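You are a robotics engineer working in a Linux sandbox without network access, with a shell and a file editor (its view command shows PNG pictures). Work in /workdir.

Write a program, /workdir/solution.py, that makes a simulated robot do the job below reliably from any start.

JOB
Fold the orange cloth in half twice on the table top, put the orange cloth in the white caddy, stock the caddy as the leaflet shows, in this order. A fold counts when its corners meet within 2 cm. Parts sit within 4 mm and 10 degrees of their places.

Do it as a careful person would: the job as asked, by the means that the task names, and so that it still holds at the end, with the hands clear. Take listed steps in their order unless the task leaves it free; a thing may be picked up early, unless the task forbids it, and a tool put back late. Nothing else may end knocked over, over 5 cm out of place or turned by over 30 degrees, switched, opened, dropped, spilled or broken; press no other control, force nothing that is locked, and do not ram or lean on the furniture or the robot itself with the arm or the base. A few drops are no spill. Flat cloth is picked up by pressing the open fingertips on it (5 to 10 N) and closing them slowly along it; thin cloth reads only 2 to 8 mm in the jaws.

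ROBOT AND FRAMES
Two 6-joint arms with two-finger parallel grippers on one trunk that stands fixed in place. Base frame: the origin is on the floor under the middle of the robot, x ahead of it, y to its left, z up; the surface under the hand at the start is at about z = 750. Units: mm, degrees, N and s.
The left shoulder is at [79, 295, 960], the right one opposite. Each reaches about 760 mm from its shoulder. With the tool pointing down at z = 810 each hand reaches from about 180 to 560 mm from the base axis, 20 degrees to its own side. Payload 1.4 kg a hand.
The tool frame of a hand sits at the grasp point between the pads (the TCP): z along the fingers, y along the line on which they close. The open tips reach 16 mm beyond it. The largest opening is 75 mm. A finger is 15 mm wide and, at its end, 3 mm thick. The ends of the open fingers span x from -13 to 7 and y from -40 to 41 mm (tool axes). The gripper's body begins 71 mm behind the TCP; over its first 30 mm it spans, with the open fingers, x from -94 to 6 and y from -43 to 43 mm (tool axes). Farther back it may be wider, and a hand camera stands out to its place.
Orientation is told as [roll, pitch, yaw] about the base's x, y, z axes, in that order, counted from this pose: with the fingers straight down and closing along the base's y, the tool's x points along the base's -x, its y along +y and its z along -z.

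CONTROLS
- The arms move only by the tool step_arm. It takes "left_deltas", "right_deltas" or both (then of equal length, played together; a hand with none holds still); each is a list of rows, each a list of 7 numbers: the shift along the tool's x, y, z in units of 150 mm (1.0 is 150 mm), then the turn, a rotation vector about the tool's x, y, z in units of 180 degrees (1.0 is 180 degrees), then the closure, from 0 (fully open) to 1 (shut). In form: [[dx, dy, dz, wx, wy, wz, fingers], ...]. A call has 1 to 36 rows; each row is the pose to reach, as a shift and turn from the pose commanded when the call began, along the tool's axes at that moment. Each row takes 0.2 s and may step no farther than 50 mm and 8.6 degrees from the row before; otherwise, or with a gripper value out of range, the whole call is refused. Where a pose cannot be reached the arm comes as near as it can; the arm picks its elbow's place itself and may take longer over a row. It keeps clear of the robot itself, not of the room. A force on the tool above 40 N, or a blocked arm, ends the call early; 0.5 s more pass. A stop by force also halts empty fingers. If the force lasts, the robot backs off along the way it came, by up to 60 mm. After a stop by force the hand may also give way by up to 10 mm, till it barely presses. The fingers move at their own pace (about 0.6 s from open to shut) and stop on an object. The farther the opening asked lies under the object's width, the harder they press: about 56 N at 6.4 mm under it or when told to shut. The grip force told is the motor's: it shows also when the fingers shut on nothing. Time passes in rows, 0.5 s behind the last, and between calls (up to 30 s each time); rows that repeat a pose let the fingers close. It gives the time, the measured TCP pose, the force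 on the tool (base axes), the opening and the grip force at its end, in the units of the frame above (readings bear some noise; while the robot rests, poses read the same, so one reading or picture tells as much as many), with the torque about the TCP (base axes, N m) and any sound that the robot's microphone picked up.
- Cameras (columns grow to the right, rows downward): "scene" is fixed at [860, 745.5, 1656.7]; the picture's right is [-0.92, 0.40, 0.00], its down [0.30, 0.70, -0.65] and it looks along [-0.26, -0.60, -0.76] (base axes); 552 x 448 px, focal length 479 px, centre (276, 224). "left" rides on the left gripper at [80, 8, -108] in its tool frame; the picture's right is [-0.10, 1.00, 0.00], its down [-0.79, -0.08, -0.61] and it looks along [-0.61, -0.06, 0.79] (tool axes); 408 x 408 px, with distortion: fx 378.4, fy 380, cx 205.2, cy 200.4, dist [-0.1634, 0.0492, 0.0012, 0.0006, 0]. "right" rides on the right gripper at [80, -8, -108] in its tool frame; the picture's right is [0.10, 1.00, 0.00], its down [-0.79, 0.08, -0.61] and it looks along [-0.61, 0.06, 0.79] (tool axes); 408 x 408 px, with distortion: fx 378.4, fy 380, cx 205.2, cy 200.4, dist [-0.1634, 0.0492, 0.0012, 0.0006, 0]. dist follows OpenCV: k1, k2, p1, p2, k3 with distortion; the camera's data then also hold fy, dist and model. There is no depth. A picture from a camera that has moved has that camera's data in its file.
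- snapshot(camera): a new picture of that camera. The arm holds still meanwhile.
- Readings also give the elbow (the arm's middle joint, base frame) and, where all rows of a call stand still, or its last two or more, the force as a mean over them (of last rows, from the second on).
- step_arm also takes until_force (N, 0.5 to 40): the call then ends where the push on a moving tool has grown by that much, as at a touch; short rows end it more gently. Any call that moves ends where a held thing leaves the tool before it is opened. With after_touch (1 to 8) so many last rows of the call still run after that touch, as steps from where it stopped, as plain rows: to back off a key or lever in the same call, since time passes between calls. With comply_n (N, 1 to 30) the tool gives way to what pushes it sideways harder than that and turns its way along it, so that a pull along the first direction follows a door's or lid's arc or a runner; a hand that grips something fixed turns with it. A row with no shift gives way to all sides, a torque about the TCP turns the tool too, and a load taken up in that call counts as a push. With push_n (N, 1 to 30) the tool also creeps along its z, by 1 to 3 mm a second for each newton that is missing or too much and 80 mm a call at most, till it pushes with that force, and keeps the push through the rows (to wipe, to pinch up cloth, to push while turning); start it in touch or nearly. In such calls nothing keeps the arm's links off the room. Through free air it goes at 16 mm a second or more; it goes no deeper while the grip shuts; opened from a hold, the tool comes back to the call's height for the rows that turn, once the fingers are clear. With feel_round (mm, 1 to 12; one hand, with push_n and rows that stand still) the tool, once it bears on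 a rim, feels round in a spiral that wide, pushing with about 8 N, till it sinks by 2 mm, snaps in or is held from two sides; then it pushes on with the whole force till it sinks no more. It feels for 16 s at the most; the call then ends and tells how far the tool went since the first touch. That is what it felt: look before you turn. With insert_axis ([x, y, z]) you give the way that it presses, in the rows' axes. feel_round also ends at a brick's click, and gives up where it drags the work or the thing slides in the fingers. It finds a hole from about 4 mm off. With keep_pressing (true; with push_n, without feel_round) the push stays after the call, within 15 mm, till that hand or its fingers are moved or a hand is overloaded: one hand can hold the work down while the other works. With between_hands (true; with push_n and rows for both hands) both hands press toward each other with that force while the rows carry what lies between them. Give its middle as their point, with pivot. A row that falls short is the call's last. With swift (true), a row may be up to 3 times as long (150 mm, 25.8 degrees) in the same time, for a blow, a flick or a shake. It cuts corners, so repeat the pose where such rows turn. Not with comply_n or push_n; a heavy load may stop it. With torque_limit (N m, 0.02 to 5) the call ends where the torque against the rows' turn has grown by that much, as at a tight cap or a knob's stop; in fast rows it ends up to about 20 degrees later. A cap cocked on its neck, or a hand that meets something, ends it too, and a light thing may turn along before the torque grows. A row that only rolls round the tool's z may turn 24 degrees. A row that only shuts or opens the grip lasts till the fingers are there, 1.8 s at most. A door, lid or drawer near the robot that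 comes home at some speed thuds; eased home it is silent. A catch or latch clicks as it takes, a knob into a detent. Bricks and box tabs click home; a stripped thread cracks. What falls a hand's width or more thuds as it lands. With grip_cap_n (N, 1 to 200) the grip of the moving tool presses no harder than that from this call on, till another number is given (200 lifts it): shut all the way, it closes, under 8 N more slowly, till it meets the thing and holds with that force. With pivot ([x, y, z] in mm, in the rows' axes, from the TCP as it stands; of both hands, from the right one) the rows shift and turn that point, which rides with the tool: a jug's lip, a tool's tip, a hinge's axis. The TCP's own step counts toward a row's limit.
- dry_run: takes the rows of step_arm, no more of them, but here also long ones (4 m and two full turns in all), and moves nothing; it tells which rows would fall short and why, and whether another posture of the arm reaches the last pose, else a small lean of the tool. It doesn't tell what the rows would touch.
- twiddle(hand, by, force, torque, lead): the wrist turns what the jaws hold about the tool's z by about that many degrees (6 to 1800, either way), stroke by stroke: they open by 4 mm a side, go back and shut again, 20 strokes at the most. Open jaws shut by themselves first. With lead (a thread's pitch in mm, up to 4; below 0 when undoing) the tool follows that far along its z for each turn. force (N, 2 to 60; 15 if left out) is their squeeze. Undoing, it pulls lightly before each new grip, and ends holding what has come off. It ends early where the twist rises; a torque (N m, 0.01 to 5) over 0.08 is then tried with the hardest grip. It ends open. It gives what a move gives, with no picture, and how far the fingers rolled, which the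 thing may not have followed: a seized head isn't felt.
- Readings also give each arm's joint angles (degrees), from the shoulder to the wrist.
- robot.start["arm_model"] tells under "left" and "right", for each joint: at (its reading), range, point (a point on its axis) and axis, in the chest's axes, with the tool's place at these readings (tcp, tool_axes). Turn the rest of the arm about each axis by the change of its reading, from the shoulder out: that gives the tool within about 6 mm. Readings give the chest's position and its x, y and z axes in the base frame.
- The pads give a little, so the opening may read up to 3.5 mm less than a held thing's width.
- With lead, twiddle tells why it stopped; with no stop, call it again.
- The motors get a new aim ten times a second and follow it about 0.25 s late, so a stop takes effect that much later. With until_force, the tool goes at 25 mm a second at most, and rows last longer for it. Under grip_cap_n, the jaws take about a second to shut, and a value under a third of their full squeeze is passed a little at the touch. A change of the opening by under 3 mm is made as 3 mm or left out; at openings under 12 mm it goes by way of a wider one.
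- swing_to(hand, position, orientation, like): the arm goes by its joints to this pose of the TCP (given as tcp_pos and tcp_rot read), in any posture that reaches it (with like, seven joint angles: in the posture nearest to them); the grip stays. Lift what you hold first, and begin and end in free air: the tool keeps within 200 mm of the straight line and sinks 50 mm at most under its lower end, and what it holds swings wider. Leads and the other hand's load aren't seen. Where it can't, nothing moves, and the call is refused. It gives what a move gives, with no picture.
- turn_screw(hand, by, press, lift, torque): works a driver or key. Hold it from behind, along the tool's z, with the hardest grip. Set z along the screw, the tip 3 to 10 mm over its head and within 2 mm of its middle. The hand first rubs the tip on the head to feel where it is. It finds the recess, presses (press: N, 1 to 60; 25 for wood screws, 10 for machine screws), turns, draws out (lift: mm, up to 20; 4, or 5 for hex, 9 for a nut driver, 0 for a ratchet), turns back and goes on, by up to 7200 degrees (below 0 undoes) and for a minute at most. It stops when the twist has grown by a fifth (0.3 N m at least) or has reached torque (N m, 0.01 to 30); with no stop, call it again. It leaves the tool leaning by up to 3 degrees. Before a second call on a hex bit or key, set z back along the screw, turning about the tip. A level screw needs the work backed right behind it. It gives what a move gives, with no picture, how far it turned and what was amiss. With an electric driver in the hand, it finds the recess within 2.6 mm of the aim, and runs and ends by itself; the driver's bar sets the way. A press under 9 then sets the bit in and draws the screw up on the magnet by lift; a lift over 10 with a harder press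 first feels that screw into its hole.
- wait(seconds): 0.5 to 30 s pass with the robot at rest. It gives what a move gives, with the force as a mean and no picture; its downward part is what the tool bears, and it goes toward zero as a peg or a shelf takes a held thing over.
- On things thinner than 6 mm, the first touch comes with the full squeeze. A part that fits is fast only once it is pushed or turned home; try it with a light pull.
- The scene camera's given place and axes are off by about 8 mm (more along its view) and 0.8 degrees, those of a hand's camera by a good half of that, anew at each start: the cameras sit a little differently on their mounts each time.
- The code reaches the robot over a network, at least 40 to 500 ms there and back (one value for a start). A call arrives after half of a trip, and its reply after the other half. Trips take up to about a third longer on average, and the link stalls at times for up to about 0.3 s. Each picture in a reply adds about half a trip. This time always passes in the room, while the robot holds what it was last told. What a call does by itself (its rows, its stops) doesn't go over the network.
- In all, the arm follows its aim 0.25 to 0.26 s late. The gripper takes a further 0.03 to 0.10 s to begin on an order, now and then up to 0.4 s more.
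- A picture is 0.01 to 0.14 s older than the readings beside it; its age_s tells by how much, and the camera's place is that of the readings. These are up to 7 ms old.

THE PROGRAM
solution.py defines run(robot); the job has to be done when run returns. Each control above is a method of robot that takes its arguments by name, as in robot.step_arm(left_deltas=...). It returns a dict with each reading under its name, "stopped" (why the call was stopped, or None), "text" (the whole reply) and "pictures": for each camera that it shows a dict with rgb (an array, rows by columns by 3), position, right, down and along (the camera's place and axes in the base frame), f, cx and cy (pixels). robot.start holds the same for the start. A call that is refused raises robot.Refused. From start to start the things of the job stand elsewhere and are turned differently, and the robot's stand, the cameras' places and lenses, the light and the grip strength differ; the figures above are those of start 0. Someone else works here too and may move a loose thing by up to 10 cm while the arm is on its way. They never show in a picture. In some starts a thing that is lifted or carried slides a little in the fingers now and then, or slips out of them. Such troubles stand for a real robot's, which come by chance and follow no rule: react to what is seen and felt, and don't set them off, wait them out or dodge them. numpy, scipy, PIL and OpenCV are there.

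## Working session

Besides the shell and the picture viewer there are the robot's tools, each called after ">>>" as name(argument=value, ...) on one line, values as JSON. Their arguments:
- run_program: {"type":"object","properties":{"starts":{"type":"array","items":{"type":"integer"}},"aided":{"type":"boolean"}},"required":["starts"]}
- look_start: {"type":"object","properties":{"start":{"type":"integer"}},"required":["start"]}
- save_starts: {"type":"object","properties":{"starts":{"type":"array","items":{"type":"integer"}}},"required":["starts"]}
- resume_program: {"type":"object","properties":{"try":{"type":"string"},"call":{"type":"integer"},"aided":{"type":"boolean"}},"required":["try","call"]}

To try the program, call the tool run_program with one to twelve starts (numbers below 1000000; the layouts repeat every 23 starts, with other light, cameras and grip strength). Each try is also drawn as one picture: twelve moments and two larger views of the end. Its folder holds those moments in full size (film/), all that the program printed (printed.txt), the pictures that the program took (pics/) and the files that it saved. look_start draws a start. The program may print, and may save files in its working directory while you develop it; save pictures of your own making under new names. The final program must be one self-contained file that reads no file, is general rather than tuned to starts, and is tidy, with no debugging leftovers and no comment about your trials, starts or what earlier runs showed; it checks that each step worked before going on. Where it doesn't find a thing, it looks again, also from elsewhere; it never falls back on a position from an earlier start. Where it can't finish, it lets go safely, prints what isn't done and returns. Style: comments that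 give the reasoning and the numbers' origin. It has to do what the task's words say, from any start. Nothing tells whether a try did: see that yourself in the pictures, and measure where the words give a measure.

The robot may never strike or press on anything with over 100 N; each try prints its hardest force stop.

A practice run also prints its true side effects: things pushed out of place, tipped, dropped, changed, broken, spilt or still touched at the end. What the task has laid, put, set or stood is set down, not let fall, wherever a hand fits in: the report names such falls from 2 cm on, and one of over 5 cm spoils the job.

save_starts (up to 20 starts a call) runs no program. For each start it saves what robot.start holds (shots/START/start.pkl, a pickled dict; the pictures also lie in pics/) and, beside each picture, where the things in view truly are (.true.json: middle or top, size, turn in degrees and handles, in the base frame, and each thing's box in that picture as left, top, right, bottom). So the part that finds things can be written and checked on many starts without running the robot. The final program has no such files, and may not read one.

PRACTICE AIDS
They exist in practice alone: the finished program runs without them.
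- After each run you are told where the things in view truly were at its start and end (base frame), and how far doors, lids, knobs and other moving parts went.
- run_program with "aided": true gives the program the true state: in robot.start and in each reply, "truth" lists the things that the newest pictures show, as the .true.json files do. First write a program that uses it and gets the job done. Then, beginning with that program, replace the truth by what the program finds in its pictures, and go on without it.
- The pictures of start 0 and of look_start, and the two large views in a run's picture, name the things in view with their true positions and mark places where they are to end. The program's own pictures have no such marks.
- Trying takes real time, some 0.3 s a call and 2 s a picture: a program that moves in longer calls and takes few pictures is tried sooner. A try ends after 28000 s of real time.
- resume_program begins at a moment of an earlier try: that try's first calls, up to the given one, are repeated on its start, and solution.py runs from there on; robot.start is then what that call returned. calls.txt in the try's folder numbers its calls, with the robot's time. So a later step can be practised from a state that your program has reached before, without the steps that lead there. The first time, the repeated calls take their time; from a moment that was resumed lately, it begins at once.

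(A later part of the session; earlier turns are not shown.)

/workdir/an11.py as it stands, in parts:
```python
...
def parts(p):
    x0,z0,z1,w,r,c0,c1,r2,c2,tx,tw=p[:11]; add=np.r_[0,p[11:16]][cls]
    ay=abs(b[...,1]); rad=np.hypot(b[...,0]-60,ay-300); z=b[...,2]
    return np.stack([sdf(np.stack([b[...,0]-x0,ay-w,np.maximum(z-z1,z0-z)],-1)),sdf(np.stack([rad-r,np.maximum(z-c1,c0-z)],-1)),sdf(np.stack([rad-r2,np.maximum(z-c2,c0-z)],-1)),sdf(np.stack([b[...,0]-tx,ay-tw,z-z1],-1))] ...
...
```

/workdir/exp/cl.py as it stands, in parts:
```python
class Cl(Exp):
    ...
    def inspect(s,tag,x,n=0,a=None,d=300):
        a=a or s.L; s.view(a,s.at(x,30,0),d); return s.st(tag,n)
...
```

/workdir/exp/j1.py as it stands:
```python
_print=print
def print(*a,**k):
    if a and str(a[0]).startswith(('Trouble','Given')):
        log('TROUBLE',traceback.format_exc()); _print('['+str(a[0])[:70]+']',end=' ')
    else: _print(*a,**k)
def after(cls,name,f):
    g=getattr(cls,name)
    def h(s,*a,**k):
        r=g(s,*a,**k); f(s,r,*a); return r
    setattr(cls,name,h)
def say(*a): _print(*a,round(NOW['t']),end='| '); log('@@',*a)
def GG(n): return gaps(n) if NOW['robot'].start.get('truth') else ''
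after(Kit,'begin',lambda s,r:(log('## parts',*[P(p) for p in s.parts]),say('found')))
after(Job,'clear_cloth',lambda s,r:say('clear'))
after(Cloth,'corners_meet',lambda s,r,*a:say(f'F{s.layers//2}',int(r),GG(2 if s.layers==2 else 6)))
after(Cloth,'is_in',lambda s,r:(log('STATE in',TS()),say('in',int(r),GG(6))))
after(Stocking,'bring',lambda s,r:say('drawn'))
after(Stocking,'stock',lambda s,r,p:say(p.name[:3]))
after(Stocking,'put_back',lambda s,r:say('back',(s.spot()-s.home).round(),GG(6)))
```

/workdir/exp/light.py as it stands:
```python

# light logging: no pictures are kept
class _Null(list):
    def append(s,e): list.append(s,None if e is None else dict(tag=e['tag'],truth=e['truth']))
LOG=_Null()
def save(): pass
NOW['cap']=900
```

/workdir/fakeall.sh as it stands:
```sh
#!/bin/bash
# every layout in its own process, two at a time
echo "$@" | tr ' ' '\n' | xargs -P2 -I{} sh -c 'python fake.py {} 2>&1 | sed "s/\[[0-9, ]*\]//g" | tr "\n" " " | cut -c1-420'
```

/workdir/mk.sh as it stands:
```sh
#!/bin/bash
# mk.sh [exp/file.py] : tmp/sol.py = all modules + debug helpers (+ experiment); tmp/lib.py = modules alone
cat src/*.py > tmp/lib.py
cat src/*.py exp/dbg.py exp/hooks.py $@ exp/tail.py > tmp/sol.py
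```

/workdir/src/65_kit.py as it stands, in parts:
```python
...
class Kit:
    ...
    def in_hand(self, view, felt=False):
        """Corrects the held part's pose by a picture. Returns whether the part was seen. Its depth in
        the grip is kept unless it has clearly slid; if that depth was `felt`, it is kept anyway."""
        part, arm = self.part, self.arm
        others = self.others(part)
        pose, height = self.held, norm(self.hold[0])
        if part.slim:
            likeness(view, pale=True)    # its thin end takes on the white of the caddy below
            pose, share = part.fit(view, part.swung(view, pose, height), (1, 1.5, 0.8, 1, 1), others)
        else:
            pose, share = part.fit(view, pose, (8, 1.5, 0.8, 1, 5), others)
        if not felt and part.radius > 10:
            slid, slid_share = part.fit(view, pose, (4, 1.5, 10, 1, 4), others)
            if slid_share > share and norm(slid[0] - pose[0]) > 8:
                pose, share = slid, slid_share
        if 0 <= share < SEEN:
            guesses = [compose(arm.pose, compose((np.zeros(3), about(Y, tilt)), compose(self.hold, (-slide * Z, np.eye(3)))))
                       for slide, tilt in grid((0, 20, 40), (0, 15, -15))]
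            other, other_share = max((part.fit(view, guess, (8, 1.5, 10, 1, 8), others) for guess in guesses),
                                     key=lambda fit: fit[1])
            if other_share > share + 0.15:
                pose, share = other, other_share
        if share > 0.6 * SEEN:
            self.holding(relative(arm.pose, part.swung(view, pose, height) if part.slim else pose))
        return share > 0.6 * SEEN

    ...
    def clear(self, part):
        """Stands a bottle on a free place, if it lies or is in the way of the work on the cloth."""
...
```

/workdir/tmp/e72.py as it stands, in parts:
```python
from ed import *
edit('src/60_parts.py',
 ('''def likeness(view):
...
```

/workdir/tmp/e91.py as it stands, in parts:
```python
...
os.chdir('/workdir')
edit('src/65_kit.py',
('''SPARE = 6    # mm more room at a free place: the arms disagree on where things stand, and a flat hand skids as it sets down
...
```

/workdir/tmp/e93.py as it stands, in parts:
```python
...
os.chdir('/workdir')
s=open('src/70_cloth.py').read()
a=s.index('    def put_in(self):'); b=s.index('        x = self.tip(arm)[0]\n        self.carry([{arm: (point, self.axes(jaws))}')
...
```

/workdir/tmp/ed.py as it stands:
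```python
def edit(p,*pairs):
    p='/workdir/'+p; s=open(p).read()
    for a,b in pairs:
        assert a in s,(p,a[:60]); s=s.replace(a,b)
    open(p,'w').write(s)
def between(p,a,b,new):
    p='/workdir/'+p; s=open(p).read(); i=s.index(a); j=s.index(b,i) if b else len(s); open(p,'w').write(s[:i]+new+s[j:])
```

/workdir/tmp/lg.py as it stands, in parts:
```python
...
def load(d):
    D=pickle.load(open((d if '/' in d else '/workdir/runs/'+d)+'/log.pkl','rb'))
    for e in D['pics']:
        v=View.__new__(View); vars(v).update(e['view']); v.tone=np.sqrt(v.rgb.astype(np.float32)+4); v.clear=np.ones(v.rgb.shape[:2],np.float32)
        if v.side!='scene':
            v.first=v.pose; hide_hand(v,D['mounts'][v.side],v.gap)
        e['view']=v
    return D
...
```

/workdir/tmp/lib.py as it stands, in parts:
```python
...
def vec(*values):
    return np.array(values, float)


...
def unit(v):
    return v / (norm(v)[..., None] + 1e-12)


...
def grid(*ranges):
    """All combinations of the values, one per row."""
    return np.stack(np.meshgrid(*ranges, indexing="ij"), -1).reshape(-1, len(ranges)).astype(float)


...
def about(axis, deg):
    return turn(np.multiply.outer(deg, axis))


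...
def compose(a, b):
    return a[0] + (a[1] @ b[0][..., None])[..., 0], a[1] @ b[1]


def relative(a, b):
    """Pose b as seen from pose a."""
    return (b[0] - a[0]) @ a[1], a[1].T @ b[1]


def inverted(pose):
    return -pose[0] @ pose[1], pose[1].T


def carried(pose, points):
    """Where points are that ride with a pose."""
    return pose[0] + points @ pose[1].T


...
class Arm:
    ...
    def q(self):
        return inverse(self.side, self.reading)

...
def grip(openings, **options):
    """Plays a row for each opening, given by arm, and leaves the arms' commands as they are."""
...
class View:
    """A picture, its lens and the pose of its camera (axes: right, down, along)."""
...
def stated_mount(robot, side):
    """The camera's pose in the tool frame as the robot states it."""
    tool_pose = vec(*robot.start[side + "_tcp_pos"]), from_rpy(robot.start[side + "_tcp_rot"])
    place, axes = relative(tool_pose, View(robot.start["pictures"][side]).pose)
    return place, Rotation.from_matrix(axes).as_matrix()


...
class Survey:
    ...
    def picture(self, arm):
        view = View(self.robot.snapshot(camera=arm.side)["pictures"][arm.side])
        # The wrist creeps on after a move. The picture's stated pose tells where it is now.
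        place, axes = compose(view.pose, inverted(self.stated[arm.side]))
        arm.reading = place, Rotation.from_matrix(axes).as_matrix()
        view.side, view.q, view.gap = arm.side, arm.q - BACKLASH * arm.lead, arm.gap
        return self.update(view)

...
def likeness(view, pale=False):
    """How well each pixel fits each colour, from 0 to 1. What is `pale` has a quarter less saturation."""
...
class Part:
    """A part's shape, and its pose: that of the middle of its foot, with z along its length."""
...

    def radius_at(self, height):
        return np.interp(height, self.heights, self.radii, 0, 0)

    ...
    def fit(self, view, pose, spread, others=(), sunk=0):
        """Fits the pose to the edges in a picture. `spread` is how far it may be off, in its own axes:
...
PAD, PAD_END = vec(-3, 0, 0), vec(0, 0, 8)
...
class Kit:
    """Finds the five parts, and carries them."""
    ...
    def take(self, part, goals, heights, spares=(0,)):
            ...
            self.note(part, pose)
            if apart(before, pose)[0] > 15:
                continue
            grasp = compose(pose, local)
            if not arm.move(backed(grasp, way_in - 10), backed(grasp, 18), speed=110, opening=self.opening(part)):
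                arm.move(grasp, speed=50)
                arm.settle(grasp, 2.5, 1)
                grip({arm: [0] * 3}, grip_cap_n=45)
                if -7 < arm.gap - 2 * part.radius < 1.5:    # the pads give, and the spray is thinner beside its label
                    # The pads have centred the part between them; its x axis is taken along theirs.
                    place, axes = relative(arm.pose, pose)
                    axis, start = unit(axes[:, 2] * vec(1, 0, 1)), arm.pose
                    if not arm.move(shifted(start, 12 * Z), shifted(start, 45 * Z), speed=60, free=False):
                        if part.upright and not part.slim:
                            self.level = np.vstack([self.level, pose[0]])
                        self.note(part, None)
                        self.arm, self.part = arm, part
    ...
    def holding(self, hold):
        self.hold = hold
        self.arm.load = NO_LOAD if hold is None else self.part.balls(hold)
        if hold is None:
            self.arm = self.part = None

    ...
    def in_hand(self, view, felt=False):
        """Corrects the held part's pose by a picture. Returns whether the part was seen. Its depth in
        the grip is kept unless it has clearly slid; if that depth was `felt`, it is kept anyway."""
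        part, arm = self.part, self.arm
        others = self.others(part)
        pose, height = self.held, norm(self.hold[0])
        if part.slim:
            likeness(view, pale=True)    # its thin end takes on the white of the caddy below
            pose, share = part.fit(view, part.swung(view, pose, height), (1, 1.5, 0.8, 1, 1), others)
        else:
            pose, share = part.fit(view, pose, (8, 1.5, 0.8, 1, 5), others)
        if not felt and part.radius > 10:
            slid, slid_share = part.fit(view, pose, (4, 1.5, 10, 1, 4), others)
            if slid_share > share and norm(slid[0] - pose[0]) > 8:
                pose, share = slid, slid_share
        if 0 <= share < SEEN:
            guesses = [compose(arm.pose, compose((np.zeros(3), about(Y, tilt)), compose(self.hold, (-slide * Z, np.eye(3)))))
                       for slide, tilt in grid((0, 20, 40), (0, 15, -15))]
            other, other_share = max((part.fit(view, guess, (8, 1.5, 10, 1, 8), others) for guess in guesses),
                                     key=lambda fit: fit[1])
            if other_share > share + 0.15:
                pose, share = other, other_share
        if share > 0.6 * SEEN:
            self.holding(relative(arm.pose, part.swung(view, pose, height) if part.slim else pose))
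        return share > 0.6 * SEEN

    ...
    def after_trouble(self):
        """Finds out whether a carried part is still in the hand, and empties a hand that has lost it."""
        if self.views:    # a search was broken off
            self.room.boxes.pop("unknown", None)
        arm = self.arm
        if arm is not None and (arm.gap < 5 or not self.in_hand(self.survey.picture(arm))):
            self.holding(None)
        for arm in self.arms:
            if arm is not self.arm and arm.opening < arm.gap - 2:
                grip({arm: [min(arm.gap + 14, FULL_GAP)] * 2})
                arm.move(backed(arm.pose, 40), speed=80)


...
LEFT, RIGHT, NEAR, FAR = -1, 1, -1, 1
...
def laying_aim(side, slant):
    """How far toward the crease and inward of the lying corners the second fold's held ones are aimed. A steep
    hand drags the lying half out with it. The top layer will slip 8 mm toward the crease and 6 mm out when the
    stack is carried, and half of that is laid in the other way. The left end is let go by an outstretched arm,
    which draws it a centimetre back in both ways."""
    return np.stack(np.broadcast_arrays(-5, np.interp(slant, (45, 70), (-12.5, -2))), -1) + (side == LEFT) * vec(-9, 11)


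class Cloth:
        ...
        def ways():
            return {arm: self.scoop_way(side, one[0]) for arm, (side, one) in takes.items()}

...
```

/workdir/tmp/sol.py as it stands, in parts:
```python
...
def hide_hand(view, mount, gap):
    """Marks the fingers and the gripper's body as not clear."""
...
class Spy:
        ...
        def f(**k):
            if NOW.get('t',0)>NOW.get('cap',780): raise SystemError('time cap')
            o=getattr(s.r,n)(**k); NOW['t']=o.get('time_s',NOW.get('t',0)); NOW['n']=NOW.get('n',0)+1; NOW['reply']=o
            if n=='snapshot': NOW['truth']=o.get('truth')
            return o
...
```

```bash
cd /workdir; sed -n 1,45p src/30_view.py; grep -n "def picture" -A22 src/50_survey.py; cat > tmp/sw.py <<'E'
import json,sys,glob,time,numpy as np
from PIL import Image
exec(open('/workdir/tmp/lib.py').read())
def pic(f):
    d=json.load(open(f[:-4]+'.json')); d['rgb']=np.array(Image.open(f).convert('RGB')); return d
import inspect; print(inspect.signature(View.__init__))
E
python tmp/sw.py; cat tmp/rp1.py | head -20
```

```text
# ------------------------------------------------------------------ pictures

def pick(image, spots):
    """The image's values at fractional pixel places (..., 2); zero outside it."""
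    flat = spots.reshape(-1, 2).astype(np.float32)
    sheet = np.vstack([flat, np.zeros((1000 - len(flat) % 1000, 2), np.float32)]).reshape(-1, 1000, 2)
    values = cv2.remap(image, sheet, None, cv2.INTER_LINEAR, borderMode=cv2.BORDER_CONSTANT)
    return values.reshape(-1, *image.shape[2:])[:len(flat)].reshape(spots.shape[:-1] + image.shape[2:])


def slopes(image, blur):
    smooth = cv2.GaussianBlur(image, (0, 0), blur)
    return cv2.Sobel(smooth, -1, 1, 0) / 8, cv2.Sobel(smooth, -1, 0, 1) / 8


class View:
    """A picture, its lens and the pose of its camera (axes: right, down, along)."""

    def __init__(self, picture):
        self.rgb = np.asarray(picture["rgb"])
        # The root makes edges in dark and in bright parts count alike.
        self.tone = np.sqrt(self.rgb.astype(np.float32) + 4)
        self.size = vec(*self.rgb.shape[1::-1])
        self.focal = vec(picture["f"], picture.get("fy", picture["f"]))
        self.centre = vec(picture["cx"], picture["cy"])
        self.dist = vec(*picture.get("dist", np.zeros(5)))
        self.pose = vec(*picture["position"]), np.array([picture[k] for k in ("right", "down", "along")], float).T
        self.clear = np.ones(self.rgb.shape[:2], np.float32)    # 0 where the hand is in the way

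    def project(self, points, pose=None):
        place, axes = pose or self.pose
        p = (points - place) @ axes
        x, y = np.moveaxis(p[..., :2] / np.maximum(p[..., 2:], 1e-3), -1, 0)
        x, y = np.clip(x, -1.2, 1.2), np.clip(y, -1.2, 1.2)      # the lens model holds only near the picture
        k1, k2, p1, p2 = self.dist[:4]
        r2 = x * x + y * y
        gain = 1 + k1 * r2 + k2 * r2 * r2
        return np.stack([x * gain + 2 * p1 * x * y + p2 * (r2 + 2 * x * x),
                         y * gain + p1 * (r2 + 2 * y * y) + 2 * p2 * x * y], -1) * self.focal + self.centre

    def rays(self, spots):
        ideal = (np.asarray(spots, float).reshape(-1, 1, 2) - self.centre) / self.focal
        flat = cv2.undistortPoints(ideal, np.eye(3), self.dist)[:, 0]
        return unit(np.c_[flat, np.ones(len(flat))] @ self.pose[1].T)
103:    def picture(self, arm):
104-        view = View(self.robot.snapshot(camera=arm.side)["pictures"][arm.side])
105-        # The wrist creeps on after a move. The picture's stated pose tells where it is now.
106-        place, axes = compose(view.pose, inverted(self.stated[arm.side]))
107-        arm.reading = place, Rotation.from_matrix(axes).as_matrix()
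108-        view.side, view.q, view.gap = arm.side, arm.q - BACKLASH * arm.lead, arm.gap
109-        return self.update(view)
110-
111-    def fuse(self, view, misses, noise, limit):
112-        """Kalman step, unless the surprise (chi squared) is over `limit`. Returns whether it was made."""
113-        x = self.x
114-        for _ in range(2):
115-            miss, slope = jacobian(misses, x)
116-            surprise = miss + slope @ (self.x - x)
117-            spread = np.linalg.inv(slope @ self.cov @ slope.T + noise)
118-            gain = self.cov @ slope.T @ spread
119-            x = self.x - gain @ surprise
120-        if surprise @ spread @ surprise > limit:
121-            return False
122-        self.x, self.cov = x, self.cov - gain @ slope @ self.cov
123-        self.publish()
124-        self.update(view)
125-        return True
(self, picture)
for part in kit.parts[:3]:
    if part.upright: continue
    goals=kit.free_spots(part); print([room.local(g[0]).round().tolist() for g in goals])
    for berth in (0,4,8,12):
        room.berth=berth
        pl=kit.plan(part,goals,G['GRIP_HEIGHTS'][part.name]-np.array([5,17]))
        print(part.name,berth,pl and (pl[0].side,room.local(pl[2][0]).round()))
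    room.berth=0
    for x,y in ((640,50),(600,50),(660,100),(660,150),(660,200)):
        pl=kit.plan(part,[(room.at(x,y),np.eye(3))],G['GRIP_HEIGHTS'][part.name]-np.array([5,17])); print(x,y,pl and pl[0].side)
```

```bash
cd /workdir; grep -n "def update" -A16 src/50_survey.py; grep -n "def stated_mount" -A8 src/*.py | head -14; cat > tmp/sw.py <<'E'
import json,sys,glob,time,pickle,numpy as np
from PIL import Image
exec(open('/workdir/tmp/lib.py').read())
np.set_printoptions(suppress=True,precision=1,linewidth=200)
def pic(f):
    d=json.load(open(f[:-4]+'.json')); d['rgb']=np.array(Image.open(f).convert('RGB')); return d
class R: start=pickle.load(open('/workdir/shots/0/start.pkl','rb'))
part=Part('funnel')
def load(run,n):
    side=n.split('_')[1]; v=View(pic(f'/workdir/runs/{run}/pics/{n}.png')); hand=compose(v.pose,inverted(stated_mount(R,side)))
    likeness(v,pale=True); return v,hand
for run,names,pad,h in (('080_start2760','315_left 317_left 325_left',PAD,62),('080_start2765','423_left 425_left',PAD_END,62),('080_start2769','404_right 406_right 410_right',PAD_END,62)):
  for n in names.split():
    v,hand=load(run,n); up=hand[1].T@Z; t0=np.degrees(np.arctan2(up[0],-up[2])); print(run,n,'tilt',round(t0))
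    for d in (-60,-45,-30,-15,0,15,30,45,60):
        a=np.radians(t0+d); axis=vec(np.sin(a),0,-np.cos(a)); hold=(pad-h*axis,np.c_[np.cross(Y,axis),Y,axis]); g=compose(hand,hold)
        t=time.process_time(); p,s=part.fit(v,g,(6,3,6,2,10)); q=relative(hand,p); ax=q[1][:,2]
        print('   %3d share %.2f tilt %4.0f mouth'%(d,s,np.degrees(np.arctan2(ax[0],-ax[2]))-t0),carried(q,62*Z),'%.2fs'%(time.process_time()-t))
E
python tmp/sw.py
```

```text
97:    def update(self, view):
98-        """Brings a view's pose up to what is now known."""
99-        view.pose = self.camera(view, self.x)
100-        hide_hand(view, self.mounts[view.side], view.gap)
101-        return view
102-
103-    def picture(self, arm):
104-        view = View(self.robot.snapshot(camera=arm.side)["pictures"][arm.side])
105-        # The wrist creeps on after a move. The picture's stated pose tells where it is now.
106-        place, axes = compose(view.pose, inverted(self.stated[arm.side]))
107-        arm.reading = place, Rotation.from_matrix(axes).as_matrix()
108-        view.side, view.q, view.gap = arm.side, arm.q - BACKLASH * arm.lead, arm.gap
109-        return self.update(view)
110-
111-    def fuse(self, view, misses, noise, limit):
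112-        """Kalman step, unless the surprise (chi squared) is over `limit`. Returns whether it was made."""
113-        x = self.x
src/30_view.py:105:def stated_mount(robot, side):
src/30_view.py-106-    """The camera's pose in the tool frame as the robot states it."""
src/30_view.py-107-    tool_pose = vec(*robot.start[side + "_tcp_pos"]), from_rpy(robot.start[side + "_tcp_rot"])
src/30_view.py-108-    place, axes = relative(tool_pose, View(robot.start["pictures"][side]).pose)
src/30_view.py-109-    return place, Rotation.from_matrix(axes).as_matrix()
src/30_view.py-110-
src/30_view.py-111-
src/30_view.py-112-def true_mount(views, mount):
src/30_view.py-113-    """The camera's pose in the tool frame, from the outline of the open fingers in its pictures."""
080_start2760 315_left tilt -16
   -60 share 0.18 tilt  -63 mouth [-3.   2.5  3.5] 0.03s
   -45 share 0.16 tilt  -49 mouth [-0.9  1.7  8.1] 0.03s
   -30 share 0.09 tilt  -33 mouth [-9.8  1.7  0.3] 0.03s
   -15 share 0.34 tilt   -8 mouth [-6.7 -0.  -7.6] 0.02s
     0 share 0.71 tilt    4 mouth [ 1.   1.9 -1.3] 0.02s
    15 share 0.21 tilt   13 mouth [0.1 0.8 3.5] 0.02s
    30 share 0.46 tilt   35 mouth [4.  1.9 2.2] 0.02s
    45 share 0.25 tilt   50 mouth [4.  1.8 3.7] 0.02s
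    60 share 0.42 tilt   65 mouth [4.1 1.8 4.5] 0.02s
080_start2760 317_left tilt -18
   -60 share 0.16 tilt  -62 mouth [-0.8  2.4  3.3] 0.03s
   -45 share 0.13 tilt  -48 mouth [-0.6  1.7  5.9] 0.02s
   -30 share 0.14 tilt  -29 mouth [-9.7 -1.6 -5.5] 0.03s
   -15 share 0.20 tilt  -16 mouth [-7.3  2.1 -1.8] 0.02s
     0 share 0.44 tilt    5 mouth [ 0.3  1.6 -0.9] 0.02s
    15 share 0.61 tilt   14 mouth [2.1 1.8 1.3] 0.02s
    30 share 0.41 tilt   35 mouth [4.  2.  2.4] 0.02s
    45 share 0.21 tilt   49 mouth [1.7 1.6 3.7] 0.02s
    60 share 0.33 tilt   66 mouth [3.9 1.9 4.9] 0.02s
080_start2760 325_left tilt -12
   -60 share 0.29 tilt  -60 mouth [-2.5  1.6  2.1] 0.02s
   -45 share 0.35 tilt  -44 mouth [-11.7  -0.1  -1.9] 0.03s
   -30 share 0.62 tilt  -24 mouth [-1.7  1.  -3. ] 0.03s
   -15 share 0.43 tilt  -21 mouth [-5.   0.4  3. ] 0.03s
     0 share 0.03 tilt    2 mouth [9.7 0.3 3.5] 0.03s
    15 share 0.43 tilt   19 mouth [3.  2.2 0.3] 0.03s
    30 share 0.21 tilt   33 mouth [1.3 2.5 2.7] 0.02s
    45 share 0.29 tilt   51 mouth [4.6 1.7 3.9] 0.02s
    60 share 0.09 tilt   65 mouth [1.4 0.5 5.9] 0.03s
080_start2765 423_left tilt 17
   -60 share 0.18 tilt  -63 mouth [-2.7 -4.5 12. ] 0.03s
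   -45 share 0.19 tilt  -43 mouth [ 1.3 -3.2  7.4] 0.03s
   -30 share 0.15 tilt  -31 mouth [-3.1 -5.2  6.2] 0.03s
   -15 share 0.65 tilt  -16 mouth [-0.  -4.7  8.6] 0.03s
     0 share 0.68 tilt    1 mouth [ 1.7 -4.5 10.9] 0.03s
    15 share 0.54 tilt   18 mouth [ 2.6 -4.6 11.7] 0.02s
    30 share 0.77 tilt   34 mouth [ 3.7 -4.7 12.3] 0.02s
    45 share 0.38 tilt   49 mouth [ 4.9 -5.  13.5] 0.02s
    60 share 0.11 tilt   65 mouth [ 7.6 -4.6 16.3] 0.03s
080_start2765 425_left tilt 18
   -60 share 0.16 tilt  -63 mouth [-2.8 -4.6 11.9] 0.03s
   -45 share 0.12 tilt  -44 mouth [ 1.3 -3.3  7.7] 0.03s
   -30 share 0.20 tilt  -32 mouth [-4.6 -5.2  5.9] 0.02s
   -15 share 0.45 tilt  -16 mouth [-0.8 -5.1  7.6] 0.02s
     0 share 0.70 tilt    1 mouth [ 1.6 -4.8 11. ] 0.02s
    15 share 0.62 tilt   18 mouth [ 2.5 -4.7 11.4] 0.02s
    30 share 0.64 tilt   34 mouth [ 3.5 -4.6 12.3] 0.02s
    45 share 0.30 tilt   49 mouth [ 5.2 -4.8 13.1] 0.02s
    60 share 0.12 tilt   66 mouth [ 6.2 -4.6 16.4] 0.02s
080_start2769 404_right tilt -59
   -60 share 0.16 tilt  -67 mouth [ 7.1 -5.  17.5] 0.03s
   -45 share 0.29 tilt  -53 mouth [-1.8 -2.6 16.3] 0.03s
   -30 share 0.16 tilt  -29 mouth [-2.  -2.4  7.7] 0.03s
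   -15 share 0.33 tilt  -16 mouth [-9.2 -2.5  6.7] 0.03s
     0 share 0.35 tilt   -1 mouth [-7.6 -2.3  8. ] 0.03s
    15 share 0.50 tilt   12 mouth [-2.5 -1.1  7. ] 0.03s
    30 share 0.38 tilt   34 mouth [11.9 -1.9  8.4] 0.03s
    45 share 0.15 tilt   49 mouth [24.3 -1.8 12.3] 0.02s
    60 share 0.13 tilt   71 mouth [16.   3.2 12.4] 0.02s
080_start2769 406_right tilt -72
   -60 share 0.28 tilt  -61 mouth [-5.   2.3  3.4] 0.03s
   -45 share 0.07 tilt  -45 mouth [ 2.  -2.2  8.5] 0.02s
   -30 share 0.19 tilt  -31 mouth [-4.6 -2.1  8.3] 0.02s
   -15 share 0.20 tilt  -17 mouth [-9.  -3.3 10. ] 0.02s
     0 share 0.15 tilt   -1 mouth [-4.2 -2.2  8.9] 0.02s
    15 share 0.32 tilt   17 mouth [-5.7 -1.9  6.4] 0.02s
    30 share 0.40 tilt   26 mouth [-2.3 -0.9  8.3] 0.03s
    45 share 0.43 tilt   45 mouth [ 8.9 -1.5 12.7] 0.03s
    60 share 0.09 tilt   76 mouth [23.6  0.1 11.4] 0.03s
080_start2769 410_right tilt -56
   -60 share 0.09 tilt  -59 mouth [ 1.7 -2.7  8. ] 0.03s
   -45 share 0.20 tilt  -44 mouth [-5.3 -3.8  6.5] 0.03s
   -30 share 0.27 tilt  -33 mouth [-9.1 -2.7 11. ] 0.03s
   -15 share 0.31 tilt  -16 mouth [-8.9 -1.9  7.1] 0.03s
     0 share 0.43 tilt    1 mouth [-5.1 -1.5  6.6] 0.03s
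    15 share 0.43 tilt   14 mouth [ 1.  -1.7  5.7] 0.03s
    30 share 0.44 tilt   31 mouth [12.  -1.5 11. ] 0.02s
    45 share 0.24 tilt   48 mouth [11.4  0.7 10.6] 0.02s
    60 share 0.12 tilt   72 mouth [16.6  2.9 12.9] 0.02s
```

```bash
cd /workdir/tmp; cat > e94.py <<'E'
import os
from ed import edit
os.chdir('/workdir')
edit('src/70_cloth.py',
('''hand drags the lying half out with it. The top layer will slip 8 mm toward the crease and 6 mm out when the
    stack is carried, and half of that is laid in the other way. The left end is let go by an outstretched arm,
    which draws it a centimetre back in both ways."""
    return np.stack(np.broadcast_arrays(-5, np.interp(slant, (45, 70), (-12.5, -2))), -1) + (side == LEFT) * vec(-9, 11)
''','''hand drags the lying half out with it. The upper half will slip 5 mm toward the crease and 7 mm out on the way
    to the caddy, and is laid as much the other way. The left end is let go by an outstretched arm, and falls back
    by a centimetre more."""
    return np.stack([np.interp(slant, (45, 70), aims) for aims in ((-9, -5), (-9, 1))], -1) + (side == LEFT) * vec(-6, 10)
'''))
edit('src/60_parts.py',
('''    def radius_at(self, height):''','''    def fills(self, gap):
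        """Whether shut jaws read its width. The pads give, and the spray is thinner beside its label."""
        return -7 < gap - 2 * self.radius < 1.5

    def radius_at(self, height):'''))
edit('src/65_kit.py',
("if -7 < arm.gap - 2 * part.radius < 1.5:    # the pads give, and the spray is thinner beside its label","if part.fills(arm.gap):"),
('''            guesses = [compose(arm.pose, compose((np.zeros(3), about(Y, tilt)), compose(self.hold, (-slide * Z, np.eye(3)))))
                       for slide, tilt in grid((0, 20, 40), (0, 15, -15))]
''','''            # The funnel is held by its narrow rim: it cannot slide far, but swings when its tip meets something.
            slips = grid([0], range(-40, 41, 10)) if part.name == "funnel" else grid((0, 20, 40), (0, 15, -15))
            guesses = [compose(arm.pose, compose((np.zeros(3), about(Y, tilt)), compose(self.hold, (-slide * Z, np.eye(3)))))
                       for slide, tilt in slips]
'''),
('''        if arm is not None and (arm.gap < 5 or not self.in_hand(self.survey.picture(arm))):
            self.holding(None)
''','''        if arm is not None:
            grip({arm: [0] * 3}, grip_cap_n=45)    # a stop halts empty fingers before they are shut
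            if arm.gap < 5 or not (self.in_hand(self.survey.picture(arm)) or self.part.fills(arm.gap)):
                self.holding(None)
'''))
E
python e94.py; cd ..; ./mk.sh; cp tmp/lib.py solution.py
cat > tmp/sw2.py <<'E'
exec(open('/workdir/tmp/sw.py').read().split('for run,names')[0])
print(laying_aim(LEFT,45.0),laying_aim(RIGHT,np.array([50,70])))
class A: pass
class S: arms={}; room=None
kit=Kit(S); arm=A(); kit.arm,kit.part=arm,kit.parts[3]; part=kit.part
for i,n in enumerate('315_left 317_left 325_left'.split()):
    v,hand=load('080_start2760',n); arm.pose=hand
    if i==0:
        axis=unit(hand[1].T@Z*vec(1,0,1)); kit.holding((PAD-62*axis,np.c_[np.cross(Y,axis),Y,axis]))
    r=kit.in_hand(v); ax=kit.hold[1][:,2]; print(n,r,round(np.degrees(np.arctan2(ax[0],-ax[2]))),kit.hold[0],carried(kit.hold,62*Z))
E
python tmp/sw2.py & ./mk.sh exp/j1.py exp/light.py; ./fakeall.sh 12; wait; ./mk.sh; cmp tmp/lib.py solution.py; cp solution.py tmp/tidy081.py
```

```text
[-15.   1.] [[-8.2 -7. ]
 [-5.   1. ]]
315_left True -16 [14.2 -0.  59.9] [-2.5  0.7  0.2]
317_left True -15 [13.8  0.1 60.3] [-2.   1.2  0.3]
325_left True -15 [14.   0.2 60.3] [-1.7  1.4  0.4]
found 13| clear 13| s 2.7 2.7 s 5.4 s 10.8 in 0  234| drawn 258| spr 284| ref 315| wat 361| fun 394| bru 422| back [-0.  0. -0.]  446| The job is done. 12 time 449 cpu 14.9 
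```

```bash
cd /workdir; cat >> tmp/sw2.py <<'E'
def tl(p): ax=relative(arm.pose,p)[1][:,2]; return round(np.degrees(np.arctan2(ax[0],-ax[2])))
_f=Part.fit
def fit(s,v,p,*a):
    r=_f(s,v,p,*a); print('   fit',tl(p),'->',tl(r[0]),round(r[1],2),carried(relative(arm.pose,r[0]),62*Z)); return r
Part.fit=fit
hide_hand(v,stated_mount(R,'left'),44)
kit.in_hand(v); print(tl(kit.held))
import os
for run,n in [('080_start2760','315_left'),('080_start2760','317_left'),('080_start2760','325_left'),('080_start2765','425_left'),('080_start2769','404_right')]:
    v,hand=load(run,n); arm.pose=hand; hide_hand(v,stated_mount(R,n.split('_')[1]),44); Part.fit=_f
    m=dict(zip('315 317 325 425 404'.split(),((-2.3,1,0),(-2.3,1,0),(-2.3,1,0),(1.6,-4.7,11),(-2.5,-1,7))))[n[:3]]; out=[]
    for t in range(-70,41,5):
        a=np.radians(t); axis=vec(np.sin(a),0,-np.cos(a)); g=compose(hand,(vec(*m)-62*axis,np.c_[np.cross(Y,axis),Y,axis]))
        p,s=part.fit(v,g,(1,1.5,.8,1,1)); out.append('%d:%d'%(t,100*s))
    print(n,' '.join(out))
E
python tmp/sw2.py
```

```text
[-15.   1.] [[-8.2 -7. ]
 [-5.   1. ]]
315_left True -16 [14.2 -0.  59.9] [-2.5  0.7  0.2]
317_left True -15 [13.8  0.1 60.3] [-2.   1.2  0.3]
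325_left True -15 [14.   0.2 60.3] [-1.7  1.4  0.4]
   fit -15 -> -15 0.21 [-1.5  1.7  0.4]
   fit -15 -> -14 0.44 [ 9.8 -0.8 17.1]
-15
315_left -70:4 -65:2 -60:4 -55:2 -50:2 -45:2 -40:6 -35:8 -30:13 -25:19 -20:20 -15:63 -10:25 -5:18 0:8 5:0 10:-100 15:-100 20:-100 25:0 30:7 35:7 40:7
317_left -70:2 -65:2 -60:2 -55:2 -50:2 -45:0 -40:4 -35:6 -30:2 -25:11 -20:18 -15:45 -10:41 -5:14 0:24 5:0 10:-100 15:-100 20:-100 25:0 30:0 35:0 40:0
325_left -70:23 -65:20 -60:16 -55:21 -50:17 -45:20 -40:21 -35:44 -30:43 -25:17 -20:13 -15:18 -10:16 -5:11 0:0 5:0 10:-100 15:-100 20:-100 25:0 30:13 35:14 40:7
425_left -70:5 -65:4 -60:8 -55:1 -50:3 -45:3 -40:5 -35:3 -30:7 -25:11 -20:23 -15:5 -10:5 -5:5 0:6 5:31 10:81 15:87 20:50 25:60 30:63 35:63 40:70
404_right -70:25 -65:31 -60:41 -55:34 -50:25 -45:40 -40:24 -35:33 -30:17 -25:4 -20:0 -15:0 -10:13 -5:0 0:0 5:0 10:-100 15:-100 20:33 25:25 30:6 35:6 40:12
```

```bash
cd /workdir/tmp; python - <<'E'
import os
from ed import edit
os.chdir('/workdir')
edit('src/65_kit.py',("if not felt and part.radius > 10:","if not felt and not part.slim:"))
E
cd ..; ./mk.sh; cat > tmp/sw3.py <<'E'
exec(open('/workdir/tmp/sw.py').read().split('for run,names')[0])
class A: pass
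class S: arms={}; room=None
def tl(p): ax=relative(arm.pose,p)[1][:,2]; return round(np.degrees(np.arctan2(ax[0],-ax[2])))
_f=Part.fit; LG=[]
def fit(s,v,p,*a):
    r=_f(s,v,p,*a); LG.append('%d>%d:%d'%(tl(p),tl(r[0]),100*r[1])); return r
Part.fit=fit
for run,names,pad in (('080_start2760','315_left 317_left 325_left',PAD),('080_start2765','423_left 425_left',PAD_END+(0,-4,0)),('080_start2769','404_right 406_right 410_right',PAD_END)):
  kit=Kit(S); arm=A(); kit.arm,kit.part=arm,kit.parts[3]; part=kit.part
  for i,n in enumerate(names.split()):
    v,hand=load(run,n); arm.pose=hand; hide_hand(v,stated_mount(R,n.split('_')[1]),44)
    if i==0:
        axis=unit(hand[1].T@Z*vec(1,0,1)); kit.holding((pad-62*axis,np.c_[np.cross(Y,axis),Y,axis]))
    r=kit.in_hand(v); print(n,r,tl(kit.held),kit.hold[0],carried(kit.hold,62*Z),*LG); LG.clear()
E
python tmp/sw3.py
```

```text
315_left True -16 [14.3 -0.7 59.7] [-2.6 -0.6  0.1] -16>-16:48
317_left True -15 [14.1 -0.2 59.9] [-2.4 -0.1  0.2] -16>-16:34
325_left True -38 [35.  -0.6 46.6] [-3.  -0.2 -2.4] -15>-15:18 25>25:13 15>15:-100 5>5:-100 -5>-5:19 -15>-11:38 -25>-28:52 -35>-37:66 -45>-44:66 -55>-52:57
423_left True 17 [-18.4  -4.1  67.2] [ 0.1 -4.2  8. ] 17>17:47
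425_left True 17 [-18.5  -4.7  67.2] [-0.1 -5.1  8. ] 17>17:31
404_right True -65 [54.7 -2.4 31. ] [-1.5 -1.8  4.9] -68>-68:9 -19>-16:35 -29>-27:36 -39>-39:44 -49>-47:47 -59>-60:38 -69>-70:33 -79>-77:18 -89>-89:19 -99>-98:13
406_right True -45 [41.9 -1.8 49.3] [-1.6 -1.6  5.1] -37>-37:33
410_right True -76 [59.1 -3.1 19.3] [-1.  -1.6  3.8] -63>-63:30
```

```bash
cd /workdir; ./mk.sh; cp tmp/lib.py solution.py; cp solution.py tmp/tidy081.py; python -c "import solution"
```

```text
(no output)
```

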